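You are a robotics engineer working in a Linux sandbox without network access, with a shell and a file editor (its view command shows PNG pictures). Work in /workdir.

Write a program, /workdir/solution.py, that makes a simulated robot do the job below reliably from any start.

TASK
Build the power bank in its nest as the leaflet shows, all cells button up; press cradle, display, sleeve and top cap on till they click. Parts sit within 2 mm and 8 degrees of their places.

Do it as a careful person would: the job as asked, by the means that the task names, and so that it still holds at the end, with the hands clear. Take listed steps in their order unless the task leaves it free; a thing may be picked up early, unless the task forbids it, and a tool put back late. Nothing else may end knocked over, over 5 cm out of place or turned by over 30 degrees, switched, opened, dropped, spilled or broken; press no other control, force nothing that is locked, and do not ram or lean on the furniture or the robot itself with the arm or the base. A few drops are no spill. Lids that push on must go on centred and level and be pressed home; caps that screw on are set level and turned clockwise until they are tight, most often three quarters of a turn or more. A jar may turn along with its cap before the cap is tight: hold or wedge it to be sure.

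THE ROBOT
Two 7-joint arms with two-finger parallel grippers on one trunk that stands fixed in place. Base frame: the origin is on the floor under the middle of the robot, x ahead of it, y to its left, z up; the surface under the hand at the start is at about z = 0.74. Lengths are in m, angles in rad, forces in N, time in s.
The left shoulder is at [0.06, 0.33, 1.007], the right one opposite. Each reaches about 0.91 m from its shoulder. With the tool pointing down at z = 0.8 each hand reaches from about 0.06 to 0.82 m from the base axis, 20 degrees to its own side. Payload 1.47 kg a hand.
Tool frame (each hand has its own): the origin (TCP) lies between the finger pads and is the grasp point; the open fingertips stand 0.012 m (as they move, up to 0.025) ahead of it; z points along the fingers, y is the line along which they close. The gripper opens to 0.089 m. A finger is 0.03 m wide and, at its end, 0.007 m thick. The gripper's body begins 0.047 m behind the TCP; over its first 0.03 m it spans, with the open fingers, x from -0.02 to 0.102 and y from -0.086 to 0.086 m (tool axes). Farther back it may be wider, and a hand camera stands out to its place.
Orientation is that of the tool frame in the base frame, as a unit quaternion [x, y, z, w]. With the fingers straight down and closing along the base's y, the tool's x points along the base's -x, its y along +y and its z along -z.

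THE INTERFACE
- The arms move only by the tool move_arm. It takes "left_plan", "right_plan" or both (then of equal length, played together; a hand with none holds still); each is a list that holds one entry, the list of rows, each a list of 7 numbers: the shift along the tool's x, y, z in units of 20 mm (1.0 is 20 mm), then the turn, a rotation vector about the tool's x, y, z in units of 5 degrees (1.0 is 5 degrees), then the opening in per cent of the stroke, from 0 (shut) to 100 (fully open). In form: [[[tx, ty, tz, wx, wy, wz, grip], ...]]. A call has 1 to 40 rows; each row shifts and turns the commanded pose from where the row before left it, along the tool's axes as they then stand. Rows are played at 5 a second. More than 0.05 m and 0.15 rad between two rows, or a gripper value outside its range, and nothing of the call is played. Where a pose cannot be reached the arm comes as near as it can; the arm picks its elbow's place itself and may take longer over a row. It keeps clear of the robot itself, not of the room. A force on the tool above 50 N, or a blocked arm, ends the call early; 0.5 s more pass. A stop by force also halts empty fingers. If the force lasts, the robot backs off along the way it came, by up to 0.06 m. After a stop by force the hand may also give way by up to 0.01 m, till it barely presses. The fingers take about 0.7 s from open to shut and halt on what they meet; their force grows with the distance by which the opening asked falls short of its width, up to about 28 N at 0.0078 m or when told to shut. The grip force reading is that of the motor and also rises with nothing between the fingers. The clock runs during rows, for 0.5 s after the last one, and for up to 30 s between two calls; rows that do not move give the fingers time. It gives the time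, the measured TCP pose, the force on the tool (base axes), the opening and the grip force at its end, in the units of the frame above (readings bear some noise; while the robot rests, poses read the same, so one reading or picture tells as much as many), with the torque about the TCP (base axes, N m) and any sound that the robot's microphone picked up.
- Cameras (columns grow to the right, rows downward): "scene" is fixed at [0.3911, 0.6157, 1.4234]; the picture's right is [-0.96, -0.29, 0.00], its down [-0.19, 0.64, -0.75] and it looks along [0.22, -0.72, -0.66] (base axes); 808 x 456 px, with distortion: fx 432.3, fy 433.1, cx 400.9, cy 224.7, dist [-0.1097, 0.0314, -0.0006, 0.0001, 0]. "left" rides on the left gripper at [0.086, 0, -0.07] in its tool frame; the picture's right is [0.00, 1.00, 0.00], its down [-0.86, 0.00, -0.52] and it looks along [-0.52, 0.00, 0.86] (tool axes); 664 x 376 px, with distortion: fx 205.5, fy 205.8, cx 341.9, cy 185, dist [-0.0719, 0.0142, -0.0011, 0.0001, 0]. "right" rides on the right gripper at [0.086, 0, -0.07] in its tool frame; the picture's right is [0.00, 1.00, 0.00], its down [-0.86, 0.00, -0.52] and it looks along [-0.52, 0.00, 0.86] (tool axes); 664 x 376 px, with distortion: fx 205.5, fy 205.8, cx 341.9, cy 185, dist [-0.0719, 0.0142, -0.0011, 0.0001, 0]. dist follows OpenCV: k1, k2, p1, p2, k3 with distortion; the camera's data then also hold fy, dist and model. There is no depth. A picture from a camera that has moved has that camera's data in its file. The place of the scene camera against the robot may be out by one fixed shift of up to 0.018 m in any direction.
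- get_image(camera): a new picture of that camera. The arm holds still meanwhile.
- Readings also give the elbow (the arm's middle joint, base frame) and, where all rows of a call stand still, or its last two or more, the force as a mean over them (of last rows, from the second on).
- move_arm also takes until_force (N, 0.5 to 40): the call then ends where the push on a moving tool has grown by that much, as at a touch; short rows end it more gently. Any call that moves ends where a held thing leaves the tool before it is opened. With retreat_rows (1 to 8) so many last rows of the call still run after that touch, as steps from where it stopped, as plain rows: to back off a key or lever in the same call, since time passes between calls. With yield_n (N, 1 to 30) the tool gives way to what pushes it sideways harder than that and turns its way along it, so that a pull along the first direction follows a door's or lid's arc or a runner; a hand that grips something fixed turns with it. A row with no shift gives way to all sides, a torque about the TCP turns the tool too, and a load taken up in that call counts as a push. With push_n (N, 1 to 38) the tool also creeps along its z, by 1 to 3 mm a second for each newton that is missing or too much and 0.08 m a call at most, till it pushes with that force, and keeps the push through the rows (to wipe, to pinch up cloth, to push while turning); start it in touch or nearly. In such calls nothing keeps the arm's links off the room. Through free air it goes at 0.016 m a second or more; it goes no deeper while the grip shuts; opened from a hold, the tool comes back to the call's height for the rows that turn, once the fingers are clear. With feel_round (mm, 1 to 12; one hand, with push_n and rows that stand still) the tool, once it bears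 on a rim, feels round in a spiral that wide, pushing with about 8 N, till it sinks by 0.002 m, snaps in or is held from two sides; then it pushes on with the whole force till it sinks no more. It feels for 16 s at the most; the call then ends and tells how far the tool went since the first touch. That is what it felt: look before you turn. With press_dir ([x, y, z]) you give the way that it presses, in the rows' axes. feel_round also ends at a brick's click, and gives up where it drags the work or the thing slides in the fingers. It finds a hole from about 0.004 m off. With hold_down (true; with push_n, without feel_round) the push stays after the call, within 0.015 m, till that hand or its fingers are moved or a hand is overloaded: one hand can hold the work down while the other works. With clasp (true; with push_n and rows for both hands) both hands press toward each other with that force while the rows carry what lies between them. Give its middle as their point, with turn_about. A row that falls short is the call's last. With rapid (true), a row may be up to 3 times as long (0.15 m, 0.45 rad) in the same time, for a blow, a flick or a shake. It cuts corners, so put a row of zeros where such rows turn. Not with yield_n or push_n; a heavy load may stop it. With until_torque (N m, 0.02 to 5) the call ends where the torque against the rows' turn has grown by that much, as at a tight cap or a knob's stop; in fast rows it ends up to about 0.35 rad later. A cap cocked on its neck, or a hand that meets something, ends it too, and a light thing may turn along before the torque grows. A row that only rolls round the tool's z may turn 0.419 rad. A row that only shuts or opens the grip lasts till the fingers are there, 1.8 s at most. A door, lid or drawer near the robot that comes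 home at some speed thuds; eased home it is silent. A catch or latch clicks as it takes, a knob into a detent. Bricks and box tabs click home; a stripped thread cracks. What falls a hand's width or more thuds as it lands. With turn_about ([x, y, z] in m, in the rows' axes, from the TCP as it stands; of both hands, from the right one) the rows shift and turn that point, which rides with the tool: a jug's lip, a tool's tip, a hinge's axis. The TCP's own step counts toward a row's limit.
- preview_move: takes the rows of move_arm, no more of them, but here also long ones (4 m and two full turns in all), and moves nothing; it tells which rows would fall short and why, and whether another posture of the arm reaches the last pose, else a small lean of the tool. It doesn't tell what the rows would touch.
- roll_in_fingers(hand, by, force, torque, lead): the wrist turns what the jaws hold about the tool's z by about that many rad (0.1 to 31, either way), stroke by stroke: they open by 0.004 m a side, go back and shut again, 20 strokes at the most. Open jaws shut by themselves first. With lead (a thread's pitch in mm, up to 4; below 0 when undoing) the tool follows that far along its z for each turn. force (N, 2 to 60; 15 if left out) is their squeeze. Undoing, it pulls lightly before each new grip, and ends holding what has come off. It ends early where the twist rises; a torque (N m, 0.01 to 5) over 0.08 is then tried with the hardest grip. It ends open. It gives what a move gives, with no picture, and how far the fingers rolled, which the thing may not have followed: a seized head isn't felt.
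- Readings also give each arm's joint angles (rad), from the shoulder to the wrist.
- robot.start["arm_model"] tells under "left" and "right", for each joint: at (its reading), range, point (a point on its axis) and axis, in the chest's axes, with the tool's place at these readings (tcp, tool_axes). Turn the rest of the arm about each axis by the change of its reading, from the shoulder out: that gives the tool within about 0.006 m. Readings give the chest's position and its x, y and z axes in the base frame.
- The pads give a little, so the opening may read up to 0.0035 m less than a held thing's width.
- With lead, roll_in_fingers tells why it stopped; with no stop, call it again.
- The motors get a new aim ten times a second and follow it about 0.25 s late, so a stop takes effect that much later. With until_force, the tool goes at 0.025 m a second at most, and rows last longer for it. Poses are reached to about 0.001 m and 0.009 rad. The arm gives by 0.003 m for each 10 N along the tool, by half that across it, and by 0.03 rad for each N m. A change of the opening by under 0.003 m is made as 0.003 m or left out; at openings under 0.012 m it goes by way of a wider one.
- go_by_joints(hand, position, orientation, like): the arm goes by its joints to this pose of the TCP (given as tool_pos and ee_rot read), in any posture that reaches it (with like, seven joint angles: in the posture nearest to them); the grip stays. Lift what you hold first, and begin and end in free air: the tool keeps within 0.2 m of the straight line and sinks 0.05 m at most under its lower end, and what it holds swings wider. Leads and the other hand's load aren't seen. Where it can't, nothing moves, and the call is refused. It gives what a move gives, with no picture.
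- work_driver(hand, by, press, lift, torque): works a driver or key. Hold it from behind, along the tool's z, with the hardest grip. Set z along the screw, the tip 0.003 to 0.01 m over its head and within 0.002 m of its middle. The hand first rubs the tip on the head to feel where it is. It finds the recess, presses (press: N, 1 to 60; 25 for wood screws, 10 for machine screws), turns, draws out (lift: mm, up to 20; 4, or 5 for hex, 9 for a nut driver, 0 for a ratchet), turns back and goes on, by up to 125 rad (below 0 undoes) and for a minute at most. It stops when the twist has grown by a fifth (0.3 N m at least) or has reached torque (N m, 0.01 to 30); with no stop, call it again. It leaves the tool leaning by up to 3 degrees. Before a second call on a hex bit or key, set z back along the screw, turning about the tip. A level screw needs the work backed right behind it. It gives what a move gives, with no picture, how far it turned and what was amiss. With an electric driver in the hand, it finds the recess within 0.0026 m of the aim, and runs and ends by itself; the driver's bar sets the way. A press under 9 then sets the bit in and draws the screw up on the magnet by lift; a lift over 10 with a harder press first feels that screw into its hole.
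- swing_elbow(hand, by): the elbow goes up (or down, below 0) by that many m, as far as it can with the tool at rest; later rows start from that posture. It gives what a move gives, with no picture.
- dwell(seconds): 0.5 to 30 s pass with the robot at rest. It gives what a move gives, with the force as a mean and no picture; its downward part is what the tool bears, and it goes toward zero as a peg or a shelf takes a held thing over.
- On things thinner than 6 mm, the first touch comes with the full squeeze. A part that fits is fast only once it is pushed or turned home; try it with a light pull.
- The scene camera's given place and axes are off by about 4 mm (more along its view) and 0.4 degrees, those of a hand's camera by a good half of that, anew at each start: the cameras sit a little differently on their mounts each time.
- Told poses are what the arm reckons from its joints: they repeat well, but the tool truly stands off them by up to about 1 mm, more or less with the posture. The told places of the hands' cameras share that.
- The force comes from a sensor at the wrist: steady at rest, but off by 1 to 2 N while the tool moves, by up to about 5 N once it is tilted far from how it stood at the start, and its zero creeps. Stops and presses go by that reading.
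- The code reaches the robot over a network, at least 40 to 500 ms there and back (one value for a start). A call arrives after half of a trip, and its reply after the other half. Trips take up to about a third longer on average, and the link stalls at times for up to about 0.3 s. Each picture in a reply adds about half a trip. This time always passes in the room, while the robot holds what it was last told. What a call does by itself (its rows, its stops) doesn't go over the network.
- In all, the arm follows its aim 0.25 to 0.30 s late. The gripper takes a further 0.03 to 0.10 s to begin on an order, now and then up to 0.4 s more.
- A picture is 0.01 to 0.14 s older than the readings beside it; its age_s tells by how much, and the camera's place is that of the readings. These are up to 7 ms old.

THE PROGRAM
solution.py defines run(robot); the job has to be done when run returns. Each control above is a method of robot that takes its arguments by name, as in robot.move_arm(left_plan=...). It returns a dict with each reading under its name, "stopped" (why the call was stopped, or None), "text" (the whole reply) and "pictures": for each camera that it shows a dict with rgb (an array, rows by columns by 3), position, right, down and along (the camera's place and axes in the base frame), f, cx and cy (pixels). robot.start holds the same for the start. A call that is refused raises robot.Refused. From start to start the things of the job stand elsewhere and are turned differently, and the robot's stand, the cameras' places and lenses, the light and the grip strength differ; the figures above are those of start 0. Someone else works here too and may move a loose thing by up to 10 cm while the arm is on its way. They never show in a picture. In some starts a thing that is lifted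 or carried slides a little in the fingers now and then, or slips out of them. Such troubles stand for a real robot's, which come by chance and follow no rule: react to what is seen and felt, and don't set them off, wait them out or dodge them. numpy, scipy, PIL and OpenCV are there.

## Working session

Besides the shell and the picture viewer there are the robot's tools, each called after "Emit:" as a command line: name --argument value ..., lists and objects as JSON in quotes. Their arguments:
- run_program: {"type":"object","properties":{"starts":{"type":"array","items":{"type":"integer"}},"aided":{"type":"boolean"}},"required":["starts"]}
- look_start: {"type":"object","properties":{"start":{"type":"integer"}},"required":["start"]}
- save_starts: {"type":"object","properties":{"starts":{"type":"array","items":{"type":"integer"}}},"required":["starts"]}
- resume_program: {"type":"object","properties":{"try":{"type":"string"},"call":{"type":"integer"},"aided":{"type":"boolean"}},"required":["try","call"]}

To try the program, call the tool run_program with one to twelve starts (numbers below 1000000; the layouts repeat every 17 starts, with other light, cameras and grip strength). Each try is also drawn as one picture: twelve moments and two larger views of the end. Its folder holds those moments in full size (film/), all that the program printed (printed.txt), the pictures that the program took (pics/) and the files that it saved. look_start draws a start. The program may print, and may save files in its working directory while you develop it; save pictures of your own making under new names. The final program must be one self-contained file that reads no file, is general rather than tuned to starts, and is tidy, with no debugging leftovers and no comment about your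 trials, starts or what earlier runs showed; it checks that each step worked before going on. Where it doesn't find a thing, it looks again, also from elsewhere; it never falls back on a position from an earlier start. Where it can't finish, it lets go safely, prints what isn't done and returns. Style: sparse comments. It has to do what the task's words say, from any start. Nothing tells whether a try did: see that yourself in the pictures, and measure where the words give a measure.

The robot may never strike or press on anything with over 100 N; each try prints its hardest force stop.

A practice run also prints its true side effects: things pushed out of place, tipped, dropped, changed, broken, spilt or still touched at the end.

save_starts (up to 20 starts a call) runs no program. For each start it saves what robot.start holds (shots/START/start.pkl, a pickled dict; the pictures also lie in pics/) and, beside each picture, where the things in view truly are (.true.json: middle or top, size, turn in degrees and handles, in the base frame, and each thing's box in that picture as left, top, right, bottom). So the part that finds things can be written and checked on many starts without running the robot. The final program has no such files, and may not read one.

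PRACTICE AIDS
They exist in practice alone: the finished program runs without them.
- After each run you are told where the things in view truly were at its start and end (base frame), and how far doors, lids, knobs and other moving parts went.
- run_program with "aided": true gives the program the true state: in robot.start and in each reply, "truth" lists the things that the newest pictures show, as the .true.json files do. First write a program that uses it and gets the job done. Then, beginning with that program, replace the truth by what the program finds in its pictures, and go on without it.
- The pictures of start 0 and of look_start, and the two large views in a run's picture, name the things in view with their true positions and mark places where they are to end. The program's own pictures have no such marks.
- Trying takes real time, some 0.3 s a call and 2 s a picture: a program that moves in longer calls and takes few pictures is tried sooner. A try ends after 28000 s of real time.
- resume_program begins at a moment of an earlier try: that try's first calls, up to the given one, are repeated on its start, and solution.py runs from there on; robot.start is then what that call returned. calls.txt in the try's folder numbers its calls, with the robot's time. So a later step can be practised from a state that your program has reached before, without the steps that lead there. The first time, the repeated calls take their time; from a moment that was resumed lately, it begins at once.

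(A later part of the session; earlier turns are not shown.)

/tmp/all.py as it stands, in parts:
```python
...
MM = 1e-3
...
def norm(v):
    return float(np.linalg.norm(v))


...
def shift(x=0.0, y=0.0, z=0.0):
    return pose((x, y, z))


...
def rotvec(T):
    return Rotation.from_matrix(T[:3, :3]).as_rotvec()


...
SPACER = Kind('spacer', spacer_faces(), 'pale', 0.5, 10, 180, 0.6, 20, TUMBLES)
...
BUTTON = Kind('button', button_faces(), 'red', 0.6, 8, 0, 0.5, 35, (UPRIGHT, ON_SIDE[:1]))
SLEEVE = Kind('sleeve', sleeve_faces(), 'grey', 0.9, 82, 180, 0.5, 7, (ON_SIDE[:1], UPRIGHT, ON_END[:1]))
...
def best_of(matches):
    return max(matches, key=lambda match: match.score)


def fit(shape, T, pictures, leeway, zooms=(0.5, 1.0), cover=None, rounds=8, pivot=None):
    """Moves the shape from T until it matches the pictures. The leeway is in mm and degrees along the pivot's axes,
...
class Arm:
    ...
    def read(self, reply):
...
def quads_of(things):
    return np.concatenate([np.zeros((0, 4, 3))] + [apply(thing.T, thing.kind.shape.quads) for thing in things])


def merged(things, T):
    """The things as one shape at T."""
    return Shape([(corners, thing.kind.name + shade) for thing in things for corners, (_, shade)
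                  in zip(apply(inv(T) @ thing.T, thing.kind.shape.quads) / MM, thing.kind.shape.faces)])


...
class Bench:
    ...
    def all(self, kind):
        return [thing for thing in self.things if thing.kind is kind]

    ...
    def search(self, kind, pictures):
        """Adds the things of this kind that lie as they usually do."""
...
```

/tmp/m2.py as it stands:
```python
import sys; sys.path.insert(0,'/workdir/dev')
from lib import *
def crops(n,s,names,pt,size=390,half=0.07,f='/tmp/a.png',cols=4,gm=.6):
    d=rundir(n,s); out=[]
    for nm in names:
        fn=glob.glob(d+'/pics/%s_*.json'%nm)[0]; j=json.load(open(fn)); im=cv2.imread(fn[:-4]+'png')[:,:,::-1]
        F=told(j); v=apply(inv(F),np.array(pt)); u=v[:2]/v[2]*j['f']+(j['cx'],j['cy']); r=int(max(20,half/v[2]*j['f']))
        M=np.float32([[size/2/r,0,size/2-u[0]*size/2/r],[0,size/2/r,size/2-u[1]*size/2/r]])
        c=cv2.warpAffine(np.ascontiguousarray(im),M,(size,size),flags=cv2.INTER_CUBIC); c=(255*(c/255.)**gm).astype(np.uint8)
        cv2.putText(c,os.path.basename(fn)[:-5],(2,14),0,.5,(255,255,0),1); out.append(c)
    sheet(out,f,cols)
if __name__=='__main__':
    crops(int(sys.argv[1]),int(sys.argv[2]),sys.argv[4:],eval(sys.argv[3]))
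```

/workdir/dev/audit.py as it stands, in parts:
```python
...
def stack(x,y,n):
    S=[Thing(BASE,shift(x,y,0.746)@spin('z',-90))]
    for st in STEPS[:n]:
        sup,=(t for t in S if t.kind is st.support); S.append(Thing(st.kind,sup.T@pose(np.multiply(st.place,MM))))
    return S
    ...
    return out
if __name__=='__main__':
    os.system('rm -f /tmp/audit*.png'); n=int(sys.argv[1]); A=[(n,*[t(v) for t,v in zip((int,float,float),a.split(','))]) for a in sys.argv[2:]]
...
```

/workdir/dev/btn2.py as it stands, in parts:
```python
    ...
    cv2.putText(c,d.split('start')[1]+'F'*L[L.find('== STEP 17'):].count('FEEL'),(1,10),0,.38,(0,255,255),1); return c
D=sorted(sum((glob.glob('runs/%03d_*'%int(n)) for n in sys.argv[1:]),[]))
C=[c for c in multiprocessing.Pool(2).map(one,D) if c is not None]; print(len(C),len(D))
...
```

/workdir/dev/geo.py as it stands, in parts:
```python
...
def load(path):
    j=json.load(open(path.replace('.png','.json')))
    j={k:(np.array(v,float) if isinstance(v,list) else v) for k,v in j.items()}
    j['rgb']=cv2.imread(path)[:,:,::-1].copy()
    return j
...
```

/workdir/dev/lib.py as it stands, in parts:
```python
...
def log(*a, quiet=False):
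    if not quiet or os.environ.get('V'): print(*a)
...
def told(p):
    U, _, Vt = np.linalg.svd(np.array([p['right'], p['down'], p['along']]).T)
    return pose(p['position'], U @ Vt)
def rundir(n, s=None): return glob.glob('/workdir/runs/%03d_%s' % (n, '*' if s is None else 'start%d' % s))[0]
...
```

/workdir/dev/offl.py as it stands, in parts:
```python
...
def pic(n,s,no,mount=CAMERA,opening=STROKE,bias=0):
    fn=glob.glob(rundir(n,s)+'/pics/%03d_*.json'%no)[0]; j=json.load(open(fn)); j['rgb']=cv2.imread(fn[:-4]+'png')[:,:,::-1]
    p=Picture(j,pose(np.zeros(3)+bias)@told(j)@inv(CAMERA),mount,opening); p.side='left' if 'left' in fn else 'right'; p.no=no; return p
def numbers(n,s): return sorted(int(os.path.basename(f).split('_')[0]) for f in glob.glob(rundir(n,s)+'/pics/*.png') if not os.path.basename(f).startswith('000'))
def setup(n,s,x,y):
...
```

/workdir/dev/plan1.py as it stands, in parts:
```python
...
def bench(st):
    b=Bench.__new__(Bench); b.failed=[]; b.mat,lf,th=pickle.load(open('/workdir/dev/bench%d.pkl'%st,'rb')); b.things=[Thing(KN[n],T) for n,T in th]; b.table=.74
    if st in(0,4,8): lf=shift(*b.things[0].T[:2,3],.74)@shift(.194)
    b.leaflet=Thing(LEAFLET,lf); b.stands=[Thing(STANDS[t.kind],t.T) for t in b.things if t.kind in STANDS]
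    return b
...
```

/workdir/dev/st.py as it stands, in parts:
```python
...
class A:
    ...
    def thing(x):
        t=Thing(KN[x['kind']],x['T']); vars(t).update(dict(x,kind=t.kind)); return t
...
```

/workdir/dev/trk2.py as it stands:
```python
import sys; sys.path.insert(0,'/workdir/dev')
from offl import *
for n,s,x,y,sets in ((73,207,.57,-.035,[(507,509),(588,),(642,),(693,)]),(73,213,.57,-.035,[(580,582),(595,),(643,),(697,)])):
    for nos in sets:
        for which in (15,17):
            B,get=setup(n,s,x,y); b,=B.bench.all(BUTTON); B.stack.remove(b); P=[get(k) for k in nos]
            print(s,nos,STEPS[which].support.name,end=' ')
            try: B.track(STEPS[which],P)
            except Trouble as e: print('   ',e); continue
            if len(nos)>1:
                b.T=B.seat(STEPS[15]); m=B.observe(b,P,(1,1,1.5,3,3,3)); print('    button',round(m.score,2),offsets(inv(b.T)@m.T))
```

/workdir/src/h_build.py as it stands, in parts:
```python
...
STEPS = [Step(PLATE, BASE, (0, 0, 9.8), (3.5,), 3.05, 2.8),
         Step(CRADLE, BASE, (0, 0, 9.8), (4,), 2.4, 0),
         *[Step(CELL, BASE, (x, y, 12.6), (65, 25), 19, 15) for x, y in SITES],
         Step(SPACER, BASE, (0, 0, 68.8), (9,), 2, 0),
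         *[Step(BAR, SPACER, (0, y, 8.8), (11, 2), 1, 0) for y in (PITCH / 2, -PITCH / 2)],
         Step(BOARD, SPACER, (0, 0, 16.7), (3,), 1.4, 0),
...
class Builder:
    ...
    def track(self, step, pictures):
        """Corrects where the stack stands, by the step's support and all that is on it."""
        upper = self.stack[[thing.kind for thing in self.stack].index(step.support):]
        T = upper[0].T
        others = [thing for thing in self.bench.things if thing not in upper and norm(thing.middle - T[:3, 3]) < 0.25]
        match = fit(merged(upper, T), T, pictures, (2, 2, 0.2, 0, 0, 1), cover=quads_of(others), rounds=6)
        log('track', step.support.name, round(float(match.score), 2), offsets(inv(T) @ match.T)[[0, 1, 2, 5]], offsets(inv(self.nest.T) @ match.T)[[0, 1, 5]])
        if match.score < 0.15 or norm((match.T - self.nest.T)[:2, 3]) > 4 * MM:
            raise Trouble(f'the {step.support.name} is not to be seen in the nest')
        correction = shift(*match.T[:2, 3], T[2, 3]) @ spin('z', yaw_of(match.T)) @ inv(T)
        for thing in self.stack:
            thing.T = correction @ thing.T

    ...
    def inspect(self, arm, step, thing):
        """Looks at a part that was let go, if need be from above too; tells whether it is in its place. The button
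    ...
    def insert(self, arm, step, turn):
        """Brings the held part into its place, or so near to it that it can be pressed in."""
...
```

View /tmp/a.png

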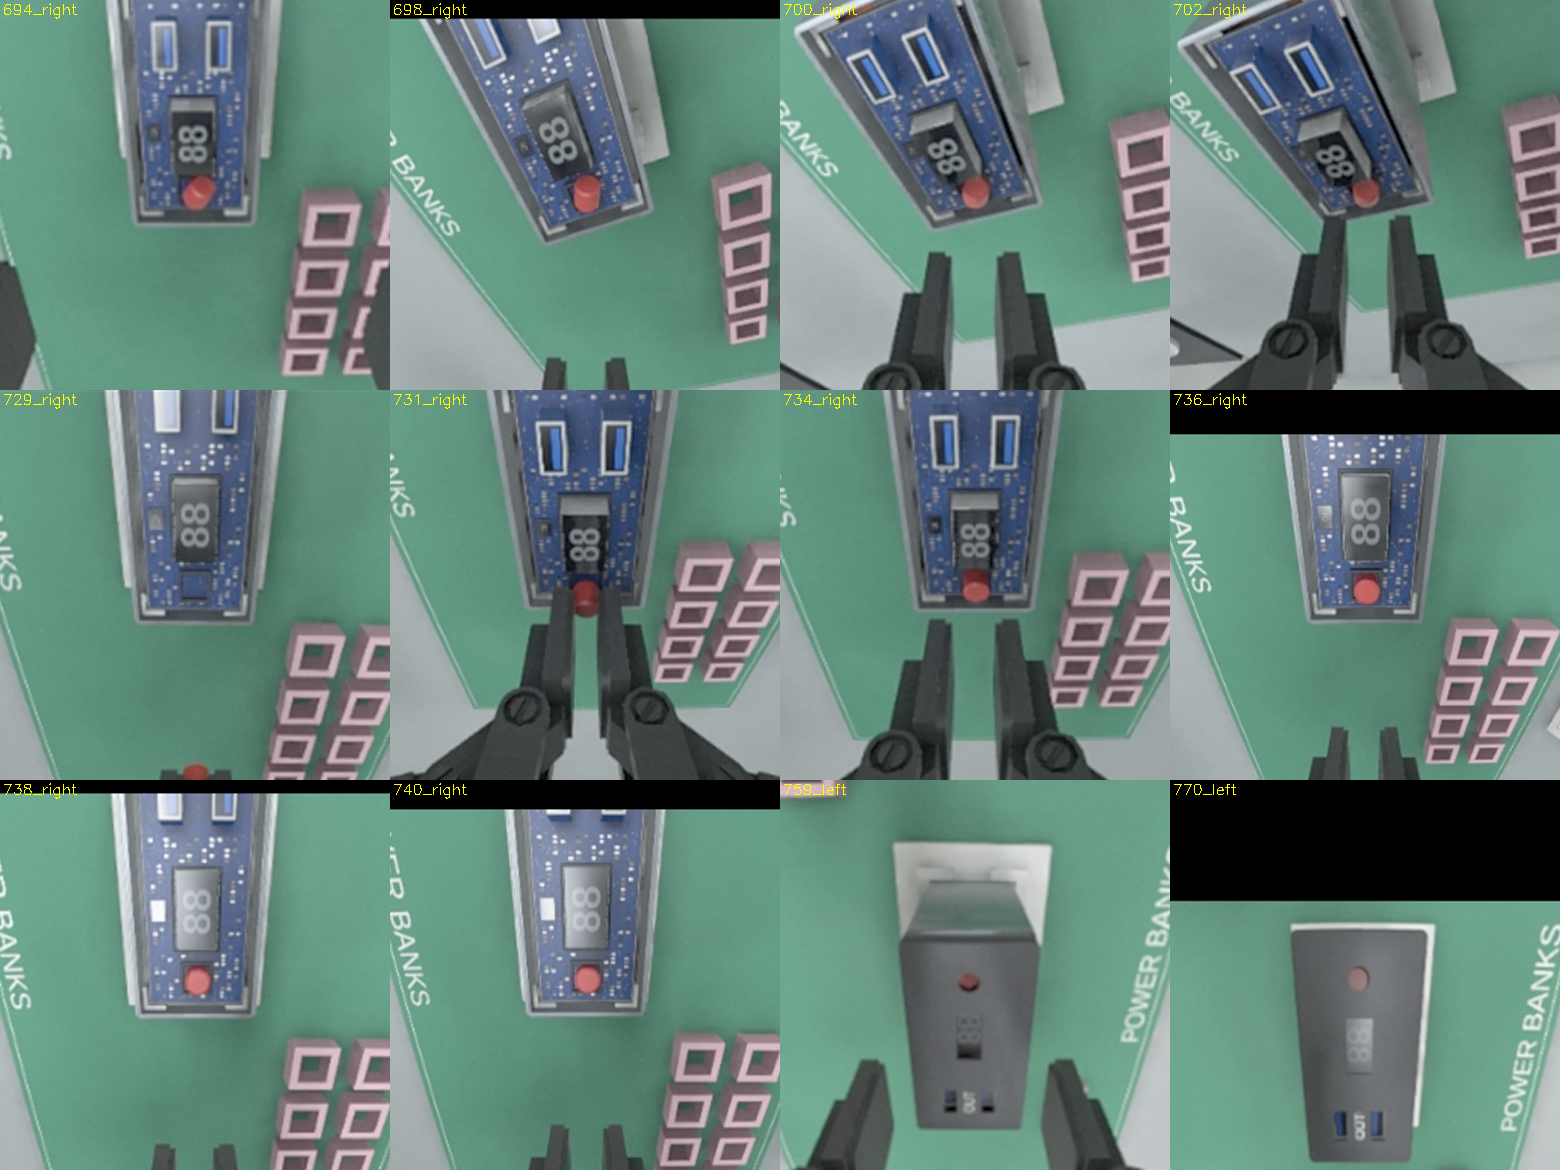

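View /tmp/b73s.png

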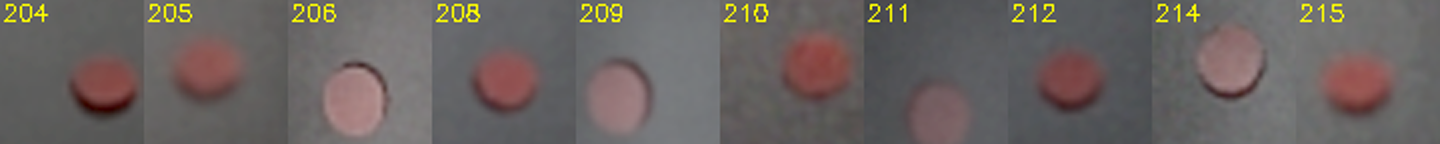

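```bash
cd /workdir; python3 - <<'E'
import re
p='src/h_build.py'; s=open(p).read()
old=s[s.index("        upper = self.stack[[thing.kind for thing in self.stack].index(step.support):]"):s.index("        log('track', step.support.name")]
new='''        kinds = [thing.kind for thing in self.stack]
        upper = self.stack[kinds.index(SPACER if SLEEVE in kinds else step.support):]
        T = upper[0].T
        others = [thing for thing in self.bench.things if thing not in upper and norm(thing.middle - T[:3, 3]) < 0.25]
        shape, cover, leeway = merged(upper, T), quads_of(others), (2, 2, 0.2, 0, 0, 1)
        match = fit(shape, T, pictures, leeway, cover=cover, rounds=6)
        if norm((match.T - self.nest.T)[:2, 3]) > 2 * MM:
            centred = shift(*(self.nest.T - T)[:2, 3]) @ T
            match = best_of([match, fit(shape, centred, pictures, leeway, (1.0,), cover)])
'''
s=s.replace(old,new); open(p,'w').write(s)
E
python3 - <<'E'
import glob,re,numpy as np
R={}
for f in glob.glob('/workdir/runs/07[02]_*/dev.txt')+glob.glob('/workdir/runs/06[3-8]_*/dev.txt'):
    for l in open(f):
        m=re.search(r'track (\w+)[ a-z]* ([\d.-]+) \[(.*?)\] \[(.*?)\]',l)
        if m: R.setdefault(m[1],[]).append((float(m[2]),np.hypot(*map(float,m[3].split()[:2])),np.hypot(*map(float,m[4].split()[:2]))))
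for k,v in R.items():
    v=np.array(v); print(k,len(v),'score',np.percentile(v[:,0],[0,5,50]).round(2),'step',np.percentile(v[:,1],[50,95,99,100]).round(2),'nest',np.percentile(v[:,2],[50,95,99,100]).round(2))
E
sed -n 1,30p dev/lib.py; sed -n 1,40p dev/st.py
```

```text
base 515 score [0.59 0.68 0.75] step [0.29 0.66 0.91 1.22] nest [0.38 0.75 0.96 1.  ]
spacer 210 score [0.38 0.44 0.54] step [0.37 1.04 1.32 1.94] nest [0.61 1.42 1.8  2.33]
charging 94 score [0.29 0.34 0.4 ] step [0.54 1.19 1.56 2.13] nest [0.72 1.87 2.03 2.05]
import glob, json, sys, time, pickle, os
os.environ.setdefault('OPENBLAS_NUM_THREADS', '1')
for _f in sorted(glob.glob('/workdir/src/*.py')): exec(compile(open(_f).read(), _f, 'exec'))
def log(*a, quiet=False):
    if not quiet or os.environ.get('V'): print(*a)
np.set_printoptions(precision=3, suppress=True, linewidth=220)
cv2.setNumThreads(1)
from rec import read
def told(p):
    U, _, Vt = np.linalg.svd(np.array([p['right'], p['down'], p['along']]).T)
    return pose(p['position'], U @ Vt)
def rundir(n, s=None): return glob.glob('/workdir/runs/%03d_%s' % (n, '*' if s is None else 'start%d' % s))[0]
def shots(n, s=None):
    """[(call, hand, data, tool pose, reply)] of a logged run"""
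    d = rundir(n, s); L = read(d); fs = [f for f in sorted(glob.glob(d + '/pics/*.png'), key=lambda f: int(os.path.basename(f).split('_')[0]))]
    k = sum(1 for x in L if x[1] == 'get_image'); fs = fs[len(fs) - k:]
    out = []; last = L[0][3]
    for c, name, kw, r in L:
        if 'left_tool_pos' in r: last = r
        if name == 'get_image':
            h = kw['camera']; p = dict(r['pictures'][h]); p['file'] = fs[len(out)]; p['rgb'] = cv2.imread(p['file'])[:, :, ::-1]
            out.append((c, h, p, pose(last[h + '_tool_pos'], Rotation.from_quat(last[h + '_ee_rot']).as_matrix()) if h != 'scene' else None, last))
    return out
def six(T): return np.r_[T[:3, 3] * 1e3, np.degrees(rotvec(T))].round(2)
def overlay(pic, shape, T, size=390, gamma=0.7, margin=6, lines=True):
    w = Window(pic, shape, T, 1.0, margin); z = size / max(w.width, w.height)
    w = Window(pic, shape, T, z, int(margin * z))
    im = (255 * (w.image.clip(0, 255) / 255) ** (gamma / GAMMA)).astype(np.uint8)
    idx, _ = rasterize(apply(w.view @ T, shape.quads), w.focal, w.cx - .5, w.cy - .5, w.width, w.height)
    g = np.r_[shape.group, -1][idx]; e = np.zeros(g.shape, bool); e[:, :-1] |= g[:, 1:] != g[:, :-1]; e[:-1] |= g[1:] != g[:-1]
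import sys; sys.path.insert(0,'/workdir/dev')
from slips import *
class A:
    def __init__(s,h): s.hand=h; s.side=1 if h=='left' else -1; s.chain=Chain(pickle.load(open('/workdir/shots/0/start.pkl','rb')),h); s.load=None
arms=[A('left'),A('right')]
def state(n,s,i):
    d=pickle.load(open(rundir(n,s)+'/state%d.pkl'%i,'rb')); b=Bench.__new__(Bench); b.failed=[]; vars(b).update(d['bench']); b.leaflet=Thing(LEAFLET,b.leaflet)
    def thing(x):
        t=Thing(KN[x['kind']],x['T']); vars(t).update(dict(x,kind=t.kind)); return t
    b.things,b.decoys=[thing(x) for x in b.things],[thing(x) for x in b.decoys]
    b.at_first=[thing(x) for x in getattr(b,'at_first',[])]
    b.stands=[Thing(STANDS[KN[x[0]]],x[1]) for x in b.stands if isinstance(x,tuple)]
    B=Builder.__new__(Builder); B.arms,B.bench,B.stack,B.parked=arms,b,[b.things[k] for k in d['stack']],set(); B.nest,=b.all(NEST); B.handled=None
    for a,x in zip(arms,d['arms']): vars(a).update({k:v for k,v in x.items() if k!='chain'})
    return B
def desc(t): return '%s %s yaw %.0f tilt %.0f'%(t.kind.name,(t.middle/MM).round(1),yaw_of(t.T),tilt_of(t.T))
@functools.cache
def allshots(n,s):
    d=rundir(n,s); L=read(d); fs=sorted(glob.glob(d+'/pics/*.png'),key=lambda f:int(os.path.basename(f).split('_')[0]))
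    k=sum(1 for x in L if x[1]=='get_image'); fs=fs[len(fs)-k:]; out=[]; last=L[0][3]
    for c,name,kw,r in L:
        if name!='get_image': last=r
        else:
            h=kw['camera']; p=dict(r['pictures'][h],file=fs[len(out)]); out.append((c,h,p,toolof(last,h),dict(last,truth=r.get('truth',[]))))
    return out
@functools.cache
def mounts(n,s):
    M={}
    for l in open(rundir(n,s)+'/quiet.txt'):
        if 'calibrate' in l: M[l.split()[3]]=twist(np.array(l[l.index('[')+1:l.index(']')].split(),float)*UNITS)@CAMERA
    return M
def load(n,s,x):
    x[2]['rgb']=cv2.imread(x[2]['file'])[:,:,::-1]; p=rawpic(x,mounts(n,s)[x[1]]); del x[2]['rgb']; p.call,p.truth,p.file=x[0],x[4]['truth'],x[2]['file']; return p
def picat(n,s,c): return load(n,s,next(x for x in allshots(n,s) if x[0]==c))
def surveys(n,s):
    """lists of the calls of the first-round surveys"""
    c=[x[0] for x in allshots(n,s) if any(norm((x[3][0,3]-a,abs(x[3][1,3])-b))<.012 for a,b,_ in OUTLOOKS[0]) and x[3][2,3]>.91]
    return [c[i:i+8] for i in range(0,len(c)-7,8)]
def truthof(ps):
    out=[]
```

```bash
cd /workdir; timeout 300 python3 dev/trk2.py 2>&1 | cut -c1-160
```

```text
207 (507, 509) charging board track charging board 0.4 [-0.699 -0.09  -0.009 -0.359] [-0.699 -0.09  -0.359]
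    button 0.65 [ 0.1   -0.348 -0.583  0.5    0.36  -0.002]
207 (507, 509) spacer track spacer 0.4 [-0.699 -0.09  -0.009 -0.359] [-0.699 -0.09  -0.359]
    button 0.65 [ 0.1   -0.348 -0.583  0.5    0.36  -0.002]
207 (588,) charging board track charging board 0.42 [-0.741  0.48   0.02  -0.507] [-0.741  0.48  -0.507]
207 (588,) spacer track spacer 0.42 [-0.741  0.48   0.02  -0.507] [-0.741  0.48  -0.507]
207 (642,) charging board track charging board 0.42 [-0.852  0.567  0.024 -0.512] [-0.852  0.567 -0.512]
207 (642,) spacer track spacer 0.42 [-0.852  0.567  0.024 -0.512] [-0.852  0.567 -0.512]
207 (693,) charging board track charging board 0.44 [-0.506  0.518  0.025 -0.464] [-0.506  0.518 -0.464]
207 (693,) spacer track spacer 0.44 [-0.506  0.518  0.025 -0.464] [-0.506  0.518 -0.464]
213 (580, 582) charging board track charging board 0.39 [-0.588 -0.346 -0.035  0.067] [-0.588 -0.346  0.067]
    button 0.68 [-0.245 -0.02  -0.688  0.296  0.207 -0.001]
213 (580, 582) spacer track spacer 0.39 [-0.588 -0.346 -0.035  0.067] [-0.588 -0.346  0.067]
    button 0.68 [-0.245 -0.02  -0.688  0.296  0.207 -0.001]
213 (595,) charging board track charging board 0.41 [-0.648  0.004  0.023  0.131] [-0.648  0.004  0.131]
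213 (595,) spacer track spacer 0.41 [-0.648  0.004  0.023  0.131] [-0.648  0.004  0.131]
213 (643,) charging board track charging board 0.4 [-0.762 -0.029  0.007  0.091] [-0.762 -0.029  0.091]
213 (643,) spacer track spacer 0.4 [-0.762 -0.029  0.007  0.091] [-0.762 -0.029  0.091]
213 (697,) charging board track charging board 0.4 [-0.414 -0.137  0.029  0.189] [-0.414 -0.137  0.189]
213 (697,) spacer track spacer 0.4 [-0.414 -0.137  0.029  0.189] [-0.414 -0.137  0.189]
```

```bash
cd /workdir; cat > dev/recheck.py <<'E'
import sys; sys.path.insert(0,'/workdir/dev')
from offl import *
import multiprocessing,io,contextlib
NESTS={13:(.62,-.085),14:(.57,-.035),15:(.57,.065),16:(.62,.065),0:(.62,-.035),1:(.57,.015),2:(.57,.015),3:(.57,-.035),4:(.62,-.085),5:(.57,.015),6:(.57,.065),7:(.57,.065),8:(.62,-.035),9:(.57,-.035),10:(.57,.015),11:(.57,-.035),12:(.57,.015)}
def one(a):
    n,s=a; x,y=NESTS[s%17]; out=[]; top=np.array([x,y-.029,.846]); N=numbers(n,s); near={}
    for k in N[-(14 if s not in(207,213,194,209) else 110):]:
        fn=glob.glob(rundir(n,s)+'/pics/%03d_*.json'%k)[0]; F=told(json.load(open(fn))); near[k]=(norm(F[:3,3]-top),F)
    pairs=[(a,b) for a,b in zip(N,N[1:]) if a in near and b-a==2 and .125<near[a][0]<.14 and .09<near[b][0]<.125 and norm(rotvec(inv(near[a][1])@near[b][1]))<.05]
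    for pr in pairs[:1]:
        for d in ((0,0),(1,1),(-1,-1)):
            try:
                B,get=setup(n,s,x,y)
            except Exception as e: out.append('%d setup %r'%(s,e)); break
            for t in B.stack: t.T=shift(d[0]*MM,d[1]*MM)@t.T
            b,=B.bench.all(BUTTON); B.stack.remove(b); P=[get(k) for k in pr]; it=iter(P); B.bench.at_first=[]
            class A: aim=None; look=staticmethod(lambda:next(it)); load=None
            B.hover=lambda *a:None; B.arms=[]; f=io.StringIO()
            with contextlib.redirect_stdout(f):
                try: r=B.inspect(A,STEPS[15],b)
                except Exception as e: r=repr(e)
            L=f.getvalue().replace('\n',' | '); L=re.sub(r'(\.\d\d)\d',r'\1',re.sub(' +',' ',L))
            out.append('%d %s %s %s %s'%(s,pr,P[0].side[0],r,L if d==(0,0) or r is not True else ''))
    return '\n'.join(out) or '%d no pair'%s
if __name__=='__main__':
    A=[(int(n),int(d.split('start')[1])) for n in sys.argv[1:] for d in sorted(glob.glob('runs/%03d_*'%int(n)))]
    for r in multiprocessing.Pool(2).imap(one,A): print(r,flush=True)
E
timeout 550 python3 dev/recheck.py 73 72 2>&1 | grep -v "True $" | cut -c1-230
```

```text
204 (977, 979) r AttributeError("'Bench' object has no attribute 'leaflet'") track charging board 0.41 [ 0.15 0.54 -0.05 -0.22] [ 0.15 0.54 -0.22] | toppled 0.72 0.44 67 | 
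204 (977, 979) r AttributeError("'Bench' object has no attribute 'leaflet'") track charging board 0.41 [ 1.15 -0.45 -0.05 -0.20] [ 0.15 0.54 -0.20] | toppled 0.72 0.44 67 | 
204 (977, 979) r AttributeError("'Bench' object has no attribute 'leaflet'") track charging board 0.29 [-0.86 -0.63 0.06 0.84] [ 0.13 -1.63 0.84] | toppled 0.72 0.43 56 | 
205 (550, 552) r AttributeError("'Bench' object has no attribute 'leaflet'") track charging board 0.42 [-0.03 0.10 -0.12 -0.66] [-0.03 0.10 -0.66] | toppled 0.61 0.46 69 | 
205 (550, 552) r AttributeError("'Bench' object has no attribute 'leaflet'") track charging board 0.42 [ 0.96 -0.88 -0.11 -0.61] [-0.04 0.11 -0.61] | toppled 0.61 0.47 69 | 
205 (550, 552) r AttributeError("'Bench' object has no attribute 'leaflet'") track charging board 0.41 [-1.07 1.02 -0.10 -0.60] [-0.07 0.02 -0.60] | toppled 0.62 0.44 62 | 
206 (566, 568) r AttributeError("'Bench' object has no attribute 'leaflet'") track charging board 0.43 [ 0.02 0.21 -0.06 0.32] [0.02 0.21 0.32] | toppled 0.7 0.44 69 | 
206 (566, 568) r AttributeError("'Bench' object has no attribute 'leaflet'") track charging board 0.43 [ 1.02 -0.77 -0.05 0.35] [0.02 0.22 0.35] | toppled 0.71 0.44 62 | 
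206 (566, 568) r AttributeError("'Bench' object has no attribute 'leaflet'") track charging board 0.43 [-0.97 1.21 -0.05 0.30] [0.03 0.21 0.30] | toppled 0.7 0.43 62 | 
207 no pair
208 (448, 450) l AttributeError("'Bench' object has no attribute 'leaflet'") track charging board 0.37 [ 0.02 0.68 -0.14 0.62] [0.02 0.68 0.62] | toppled 0.69 0.39 62 | 
208 (448, 450) l AttributeError("'Bench' object has no attribute 'leaflet'") track charging board 0.37 [ 1.03 -0.30 -0.14 0.63] [0.03 0.69 0.63] | toppled 0.69 0.41 62 | 
208 (448, 450) l AttributeError("'Bench' object has no attribute 'leaflet'") track charging board 0.37 [-0.95 1.69 -0.14 0.64] [0.04 0.69 0.64] | toppled 0.69 0.47 62 | 
209 (367, 369) l AttributeError("'Bench' object has no attribute 'leaflet'") track charging board 0.38 [ 1.02 0.78 -0.01 -0.12] [ 1.02 0.78 -0.12] | toppled 0.38 0.34 72 | 
209 (367, 369) l AttributeError("'Bench' object has no attribute 'leaflet'") track charging board 0.37 [ 1.98 0.00 -0.01 -0.08] [ 0.98 1.00 -0.08] | toppled 0.38 0.35 72 | 
209 (367, 369) l AttributeError("'Bench' object has no attribute 'leaflet'") track charging board 0.38 [ 0.10 1.86 -0.05 -0.30] [ 1.10 0.86 -0.30] | toppled 0.38 0.35 72 | 
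210 (813, 815) l AttributeError("'Bench' object has no attribute 'leaflet'") track charging board 0.38 [ 0.30 0.60 -0.09 0.40] [0.30 0.60 0.40] | toppled 0.69 0.41 64 | 
210 (813, 815) l AttributeError("'Bench' object has no attribute 'leaflet'") track charging board 0.38 [ 1.29 -0.38 -0.1 0.45] [0.3 0.62 0.45] | toppled 0.71 0.4 64 | 
210 (813, 815) l AttributeError("'Bench' object has no attribute 'leaflet'") track charging board 0.38 [-0.67 1.62 -0.08 0.45] [0.32 0.61 0.45] | toppled 0.7 0.41 65 | 
211 (755, 757) l AttributeError("'Bench' object has no attribute 'leaflet'") track charging board 0.38 [1.91 2.33 0.01 0.09] [1.91 2.33 0.09] | toppled 0.27 0.34 63 | 
211 (755, 757) l AttributeError("'Bench' object has no attribute 'leaflet'") track charging board 0.38 [2.96 1.34 0.00 0.10] [1.96 2.34 0.10] | toppled 0.26 0.34 63 | 
211 (755, 757) l AttributeError("'Bench' object has no attribute 'leaflet'") track charging board 0.36 [0.66 3.26 0.03 0.02] [1.67 2.27 0.02] | toppled 0.27 0.26 66 | 
212 (461, 463) r AttributeError("'Bench' object has no attribute 'leaflet'") track charging board 0.4 [-0.53 0.60 -0.18 -0.32] [-0.53 0.60 -0.32] | toppled 0.67 0.44 67 | 
212 (461, 463) r AttributeError("'Bench' object has no attribute 'leaflet'") track charging board 0.4 [ 0.45 -0.38 -0.18 -0.29] [-0.54 0.61 -0.29] | toppled 0.67 0.44 67 | 
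212 (461, 463) r AttributeError("'Bench' object has no attribute 'leaflet'") track charging board 0.3 [-1.71 -0.67 0.06 1.17] [-0.71 -1.67 1.17] | toppled 0.65 0.44 61 | 
213 no pair
214 (512, 514) l AttributeError("'Bench' object has no attribute 'leaflet'") track charging board 0.36 [ 1.17 1.61 -0.20 0.62] [1.17 1.61 0.62] | toppled 0.67 0.38 63 | 
214 (512, 514) l AttributeError("'Bench' object has no attribute 'leaflet'") track charging board 0.36 [ 2.17 0.62 -0.21 0.64] [1.16 1.62 0.64] | toppled 0.66 0.38 63 | 
214 (512, 514) l AttributeError("'Bench' object has no attribute 'leaflet'") track charging board 0.36 [ 0.16 2.62 -0.20 0.64] [1.16 1.62 0.64] | toppled 0.66 0.38 63 | 
215 (503, 505) r AttributeError("'Bench' object has no attribute 'leaflet'") track charging board 0.43 [ 0.21 0.74 -0.18 -0.02] [ 0.21 0.74 -0.02] | toppled 0.7 0.47 64 | 
215 (503, 505) r AttributeError("'Bench' object has no attribute 'leaflet'") track charging board 0.43 [ 1.21 -0.24 -0.17 -0.00] [ 0.21 0.75 -0.00] | toppled 0.69 0.47 64 | 
215 (503, 505) r AttributeError("'Bench' object has no attribute 'leaflet'") track charging board 0.37 [-0.97 -0.81 0.04 0.01] [ 0.03 -1.81 0.01] | toppled 0.66 0.44 66 | 
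192 (495, 497) r AttributeError("'Bench' object has no attribute 'leaflet'") track charging board 0.4 [-0.56 0.03 0.22 0.34] [-0.56 0.03 0.34] | toppled 0.69 0.42 64 | 
192 (495, 497) r AttributeError("'Bench' object has no attribute 'leaflet'") track charging board 0.4 [ 0.42 -0.96 0.22 0.34] [-0.56 0.03 0.34] | toppled 0.69 0.42 63 | 
192 (495, 497) r AttributeError("'Bench' object has no attribute 'leaflet'") track charging board 0.4 [-1.56 1.03 0.22 0.33] [-0.57 0.03 0.33] | toppled 0.69 0.42 63 | 
193 (442, 444) l AttributeError("'Bench' object has no attribute 'leaflet'") track charging board 0.43 [-0.02 0.28 -0.19 0.15] [-0.02 0.28 0.15] | toppled 0.67 0.38 65 | 
193 (442, 444) l AttributeError("'Bench' object has no attribute 'leaflet'") track charging board 0.43 [ 0.96 -0.70 -0.20 0.19] [-0.03 0.29 0.19] | toppled 0.69 0.38 65 | 
193 (442, 444) l AttributeError("'Bench' object has no attribute 'leaflet'") track charging board 0.42 [-1.02 1.28 -0.19 0.17] [-0.02 0.28 0.17] | toppled 0.67 0.38 65 | 
194 no pair
195 (491, 493) r AttributeError("'Bench' object has no attribute 'leaflet'") track charging board 0.41 [-0.38 -0.37 -0.10 0.37] [-0.38 -0.37 0.37] | toppled 0.69 0.46 62 | 
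195 (491, 493) r AttributeError("'Bench' object has no attribute 'leaflet'") track charging board 0.4 [ 0.61 -1.36 -0.09 0.37] [-0.39 -0.37 0.37] | toppled 0.7 0.46 62 | 
195 (491, 493) r AttributeError("'Bench' object has no attribute 'leaflet'") track charging board 0.41 [-1.38 0.61 -0.10 0.38] [-0.38 -0.38 0.38] | toppled 0.69 0.46 62 | 
196 no pair
197 (499, 501) l AttributeError("'Bench' object has no attribute 'leaflet'") track charging board 0.41 [ 0.57 0.35 -0.28 0.42] [0.57 0.35 0.42] | toppled 0.72 0.47 63 | 
197 (499, 501) l AttributeError("'Bench' object has no attribute 'leaflet'") track charging board 0.4 [ 1.59 -0.63 -0.27 0.43] [0.58 0.36 0.43] | toppled 0.72 0.47 64 | 
197 (499, 501) l AttributeError("'Bench' object has no attribute 'leaflet'") track charging board 0.4 [-0.38 1.35 -0.25 0.42] [0.62 0.35 0.42] | toppled 0.72 0.47 63 | 
198 (507, 509) r AttributeError("'Bench' object has no attribute 'leaflet'") track charging board 0.49 [ 0.44 0.35 -0.19 1.13] [0.44 0.35 1.13] | toppled 0.73 0.49 79 | 
198 (507, 509) r AttributeError("'Bench' object has no attribute 'leaflet'") track charging board 0.48 [ 1.40 -0.64 -0.16 1.13] [0.40 0.35 1.13] | toppled 0.74 0.49 79 | 
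198 (507, 509) r AttributeError("'Bench' object has no attribute 'leaflet'") track charging board 0.49 [-0.55 1.35 -0.19 1.13] [0.44 0.35 1.13] | toppled 0.74 0.48 79 | 
199 (745, 747) r AttributeError("'Bench' object has no attribute 'leaflet'") track charging board 0.38 [ 0.31 -0.03 -0.12 0.31] [ 0.31 -0.03 0.31] | toppled 0.7 0.46 61 | 
199 (745, 747) r AttributeError("'Bench' object has no attribute 'leaflet'") track charging board 0.38 [ 1.31 -1.00 -0.12 0.41] [ 0.31 -0.00 0.41] | toppled 0.7 0.46 61 | 
199 (745, 747) r AttributeError("'Bench' object has no attribute 'leaflet'") track charging board 0.38 [-0.65 0.93 -0.12 0.23] [ 0.34 -0.06 0.23] | toppled 0.7 0.46 61 | 
200 (522, 524) l AttributeError("'Bench' object has no attribute 'leaflet'") track charging board 0.41 [-0.18 -0.17 -0.13 0.60] [-0.18 -0.17 0.60] | toppled 0.67 0.47 65 | 
200 (522, 524) l AttributeError("'Bench' object has no attribute 'leaflet'") track charging board 0.41 [ 0.79 -1.18 -0.13 0.59] [-0.20 -0.18 0.59] | toppled 0.67 0.47 64 | 
200 (522, 524) l AttributeError("'Bench' object has no attribute 'leaflet'") track charging board 0.4 [-1.17 0.82 -0.12 0.58] [-0.17 -0.17 0.58] | toppled 0.67 0.47 64 | 
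multiprocessing.pool.RemoteTraceback: 
"""
Traceback (most recent call last):
  File "/workdir/dev/recheck.py", line 16, in one
    b,=B.bench.all(BUTTON); B.stack.remove(b); P=[get(k) for k in pr]; it=iter(P); B.bench.at_first=[]
                                                  ~~~^^^
  File "/workdir/dev/offl.py", line 30, in get
    h=pic(n,s,no).side; return pic(n,s,no,B.arms[h].mount,opening,B.arms[h].bias)
                                          ^^^^^^^^^^^^^^^
AttributeError: 'Ar' object has no attribute 'mount'
"""

The above exception was the direct cause of the following exception:

Traceback (most recent call last):
  File "/workdir/dev/recheck.py", line 27, in <module>
    for r in multiprocessing.Pool(2).imap(one,A): print(r,flush=True)
             ~~~~~~~~~~~~~~~~~~~~~~~~~~~~^^^^^^^
AttributeError: 'Ar' object has no attribute 'mount'
```

```bash
cd /workdir; cat runs/073_start211/printed.txt; python3 /tmp/near.py 73 211 "(0.57,0.036,0.84)" | tail -c 600; echo; python3 /tmp/near.py 73 209 "(0.57,-0.014,0.84)" | tail -c 900; cat /tmp/near.py
```

```text
the cell slipped out of the fingers; looking again
the cell slipped out of the fingers; looking again
the top cap is not home; looking again
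the power bank is built
[40, 44, 50, 54, 70, 76, 93, 96, 107, 110, 119, 121, 125, 127, 137, 143, 158, 160, 163, 179, 181, 185, 252, 258, 272, 277, 291, 293, 296, 399, 404, 419, 421, 424, 436, 438, 444, 457, 459, 464, 478, 480, 483, 498, 500, 509, 518, 520, 523, 525, 614, 637, 639, 657, 694, 714, 716, 745, 748, 753, 755, 757, 765, 770, 779]

[40, 44, 50, 54, 70, 76, 91, 93, 108, 110, 122, 124, 128, 141, 143, 147, 149, 162, 164, 173, 175, 180, 262, 264, 268, 288, 303, 305, 309, 324, 330, 348, 350, 354, 367, 369, 375, 387, 389, 395, 408, 410, 413, 429, 431, 449, 451, 454, 456, 493, 559, 561, 577, 615, 659, 661, 691, 694, 698, 700, 702, 729, 731, 734, 736, 738, 740, 754, 759, 770]
import sys; sys.path.insert(0,'/workdir/dev')
from offl import *
def nearlist(n,s,pt):
    out=[]
    for k in numbers(n,s):
        fn=glob.glob(rundir(n,s)+'/pics/%03d_*.json'%k)[0]; j=json.load(open(fn)); v=apply(inv(told(j)),np.array(pt))
        if norm(v)<0.165 and v[2]>0 and abs(v[0]/v[2])<0.6 and abs(v[1]/v[2])<0.8: out.append(k)
    return out
if __name__=='__main__': print(nearlist(int(sys.argv[1]),int(sys.argv[2]),eval(sys.argv[3])))
```

```bash
cd /workdir; python3 - <<'E'
import sys; sys.path.insert(0,'/tmp')
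from m2 import *
crops(73,211,'714 716 745 748 753 755 757 765'.split(),(0.57,0.045,0.84),size=300,f='/tmp/a1.png')
crops(73,209,'615 659 661 691'.split(),(0.57,-0.005,0.84),size=300,f='/tmp/a2.png',half=.04)
cv2.imwrite('/tmp/a.png',np.vstack([cv2.imread('/tmp/a1.png'),cv2.imread('/tmp/a2.png')]))
E
sed -n '/^ *6[6-9][0-9]\b/p' runs/073_start209/calls.txt | cut -c1-150 | head -40
```

```text
660 1076.6 s move_arm
661 1080.8 s move_arm
662 1083.6 s move_arm
663 1104.4 s move_arm
664 1108.1 s go_by_joints
665 1109.3 s move_arm
666 1109.4 s get_image
667 1111.6 s move_arm
668 1111.6 s get_image
669 1113.1 s move_arm
670 1114.3 s move_arm
671 1115.3 s move_arm
672 1116.7 s move_arm
673 1119.0 s go_by_joints
674 1119.8 s move_arm
675 1119.9 s get_image
676 1122.6 s move_arm
677 1122.6 s get_image
678 1125.5 s move_arm
679 1127.9 s move_arm
680 1127.9 s get_image
681 1129.5 s move_arm
682 1129.6 s get_image
683 1132.7 s move_arm
684 1132.8 s get_image
685 1134.0 s move_arm
686 1134.0 s get_image
687 1138.1 s go_by_joints
688 1138.9 s move_arm
689 1141.5 s go_by_joints
690 1143.0 s move_arm
691 1143.1 s get_image
692 1145.5 s move_arm
693 1145.6 s get_image
694 1147.1 s move_arm
695 1148.3 s move_arm
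696 1149.3 s move_arm
697 1150.7 s move_arm
698 1152.5 s go_by_joints
699 1153.3 s move_arm
```

View /tmp/a.png

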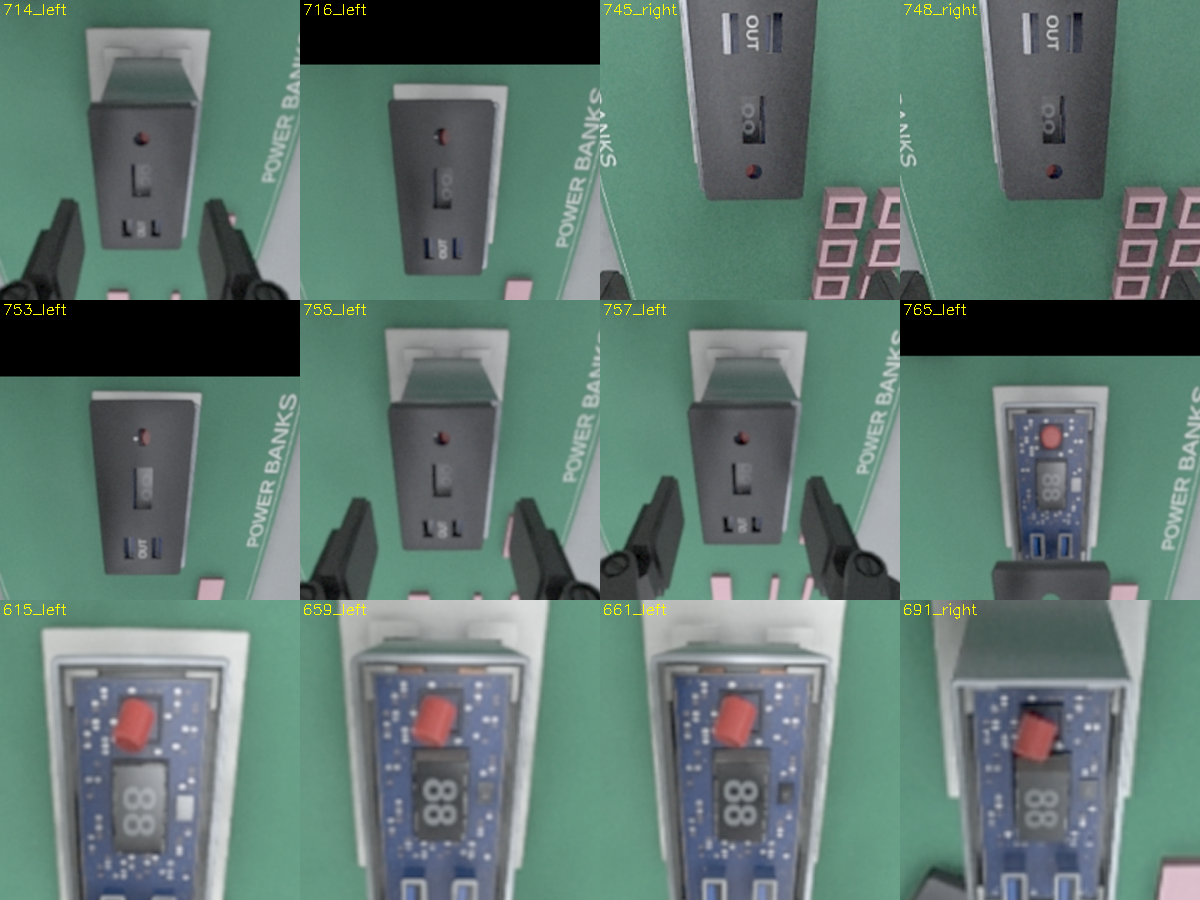

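```bash
cd /workdir; python3 - <<'E'
p='src/h_build.py'; s=open(p).read()
old=s[s.index("        shape, cover, leeway = merged(upper, T)"):s.index("        log('track', step.support.name")]
new='''        shape, cover, starts = merged(upper, T), quads_of(others), [T]
        if SLEEVE in kinds:  # the edges of its rim are easily taken for one another
            starts += [shift(*(self.nest.T - T)[:2, 3]) @ T @ shift(x * MM) for x in (-1.5, 1.5)]
        match = best_of([fit(shape, start, pictures, (2, 2, 0.2, 0, 0, 1), cover=cover, rounds=6) for start in starts])
'''
s=s.replace(old,new); open(p,'w').write(s)
p='dev/recheck.py'; s=open(p).read()
s=s.replace("B.bench.at_first=[]","B.bench.novelty=lambda *a:1.0").replace("for d in ((0,0),(1,1),(-1,-1))","for d in ((-1,-1),(0,-3.4))").replace("L if d==(0,0) or r is not True else ''","L")
s=s.replace("    for pr in pairs[:1]:","    pairs={207:[(507,509)],213:[(580,582)],209:[(559,561)],211:[]}.get(s,pairs)\n    for pr in pairs[:1]:")
s=s.replace("for n in sys.argv[1:] for d in sorted(glob.glob('runs/%03d_*'%int(n)))]","for n in sys.argv[1:] for d in sorted(glob.glob('runs/%03d_*'%int(n)))]")
open(p,'w').write(s)
E
time timeout 400 python3 dev/recheck.py 73 2>&1 | sed 's/track charging board//' | cut -c1-200
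```

```text
204 (977, 979) r True  0.41 [-0.84 1.53 -0.05 -0.21] [ 0.15 0.53 -0.21] | toppled 0.72 0.44 68 | inspect button 0.72 [ 0.14 -0.17 -0.51 0.07 0.43 -0. ] 1.0 | 
204 (977, 979) r True  0.41 [-3.25 0.53 -0.06 -0.21] [ 0.14 0.53 -0.21] | toppled 0.72 0.47 66 | inspect button 0.72 [ 0.15 -0.17 -0.51 0.07 0.44 -0. ] 1.0 | 
205 (550, 552) r True  0.42 [-1.03 1.11 -0.12 -0.63] [-0.02 0.11 -0.63] | toppled 0.61 0.46 69 | inspect button 0.61 [ 0.16 -0.17 -0.29 0.19 0.54 -0.00] 1.0 | 
205 (550, 552) r True  0.42 [-3.41 0.11 -0.12 -0.62] [-0.01 0.11 -0.62] | toppled 0.61 0.45 62 | inspect button 0.61 [ 0.15 -0.17 -0.30 0.19 0.56 -0.00] 1.0 | 
206 (566, 568) r True  0.43 [-0.97 1.21 -0.06 0.32] [0.03 0.22 0.32] | toppled 0.71 0.44 70 | inspect button 0.71 [-0.03 0.18 -0.31 -0.14 0.38 0. ] 1.0 | 
206 (566, 568) r True  0.42 [-3.37 0.20 -0.06 0.32] [0.02 0.22 0.32] | toppled 0.7 0.44 70 | inspect button 0.7 [-0.02 0.19 -0.31 -0.14 0.38 0. ] 1.0 | 
207 (507, 509) r True  0.4 [-1.70 0.90 -0.01 -0.37] [-0.7 -0.09 -0.37] | toppled 0.65 0.4 71 | inspect button 0.65 [ 0.17 -0.41 -0.60 0.47 0.37 -0.00] 1.0 | 
207 (507, 509) r True  0.39 [-4.10 -0.10 -0.01 -0.38] [-0.70 -0.09 -0.38] | toppled 0.66 0.4 70 | inspect button 0.66 [ 0.18 -0.41 -0.64 0.47 0.39 -0.00] 1.0 | 
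208 (448, 450) l True  0.37 [-0.97 1.69 -0.15 0.62] [0.02 0.69 0.62] | toppled 0.69 0.47 62 | inspect button 0.69 [ 0.47 0.34 -0.82 -0.35 0.29 0.00] 1.0 | 
208 (448, 450) l True  0.36 [-3.40 0.68 -0.17 0.61] [-0.00 0.68 0.61] | toppled 0.69 0.47 62 | inspect button 0.69 [ 0.49 0.35 -0.84 -0.37 0.27 0.00] 1.0 | 
209 (559, 561) r True  0.42 [-1.32 1.69 0.00 0.3 ] [-0.32 0.69 0.3 ] | toppled 0.7 0.44 62 | inspect button 0.7 [ 0.23 -0.66 -0.22 0.36 0.38 -0.00] 1.0 | 
209 (559, 561) r True  0.41 [-3.72 0.69 -0.00 0.27 ] [-0.32 0.69 0.27] | toppled 0.72 0.45 67 | inspect button 0.72 [ 0.21 -0.64 -0.21 0.36 0.35 -0.00] 1.0 | 
210 (813, 815) l True  0.38 [-0.70 1.61 -0.10 0.44] [0.28 0.61 0.44] | toppled 0.69 0.4 64 | inspect button 0.69 [ 0.69 -0.16 -0.78 0.05 -0.01 0. ] 1.0 | 
210 (813, 815) l True  0.38 [-3.17 0.60 -0.15 0.37] [0.22 0.59 0.37] | toppled 0.7 0.41 64 | inspect button 0.7 [ 0.74 -0.11 -0.81 0.01 0.03 -0. ] 1.0 | 
211 no pair
212 (461, 463) r True  0.4 [-1.54 1.60 -0.18 -0.31] [-0.54 0.60 -0.31] | toppled 0.67 0.44 67 | inspect button 0.67 [ 0.14 -0.29 -0.20 0.41 0.29 -0.00] 1.0 | 
212 (461, 463) r True  0.4 [-3.94 0.59 -0.18 -0.32] [-0.54 0.59 -0.32] | toppled 0.67 0.45 63 | inspect button 0.67 [ 0.13 -0.28 -0.20 0.41 0.29 -0.00] 1.0 | 
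213 (580, 582) r True  0.39 [-1.58 0.65 -0.02 0.05] [-0.58 -0.34 0.05] | toppled 0.68 0.42 62 | inspect button 0.68 [-0.18 -0.07 -0.71 0.33 0.28 -0.00] 1.0 | 
213 (580, 582) r True  0.39 [-3.98 -0.35 -0.03 0.05] [-0.58 -0.34 0.05] | toppled 0.68 0.43 61 | inspect button 0.68 [-0.17 -0.06 -0.71 0.32 0.29 -0.00] 1.0 | 
214 (512, 514) l True  0.36 [ 0.15 2.60 -0.21 0.62] [1.15 1.61 0.62] | toppled 0.66 0.38 63 | inspect button 0.66 [ 0.55 0.12 -0.71 0.01 0.13 -0. ] 1.0 | 
214 (512, 514) l True  0.36 [-2.22 1.60 -0.20 0.61] [1.17 1.61 0.61] | toppled 0.67 0.38 63 | inspect button 0.67 [ 0.52 0.11 -0.70 0.01 0.17 -0. ] 1.0 | 
215 (503, 505) r True  0.43 [-0.77 1.74 -0.18 -0.01] [ 0.22 0.74 -0.01] | toppled 0.7 0.47 64 | inspect button 0.7 [-0.04 -0.22 -0.27 0.19 0.27 -0. ] 1.0 | 
215 (503, 505) r True  0.43 [-3.17 0.74 -0.18 -0.02] [ 0.22 0.74 -0.02] | toppled 0.69 0.47 69 | inspect button 0.69 [-0.04 -0.21 -0.26 0.18 0.27 -0. ] 1.0 | 
real	0m32.793s
user	0m58.077s
sys	0m1.469s
```

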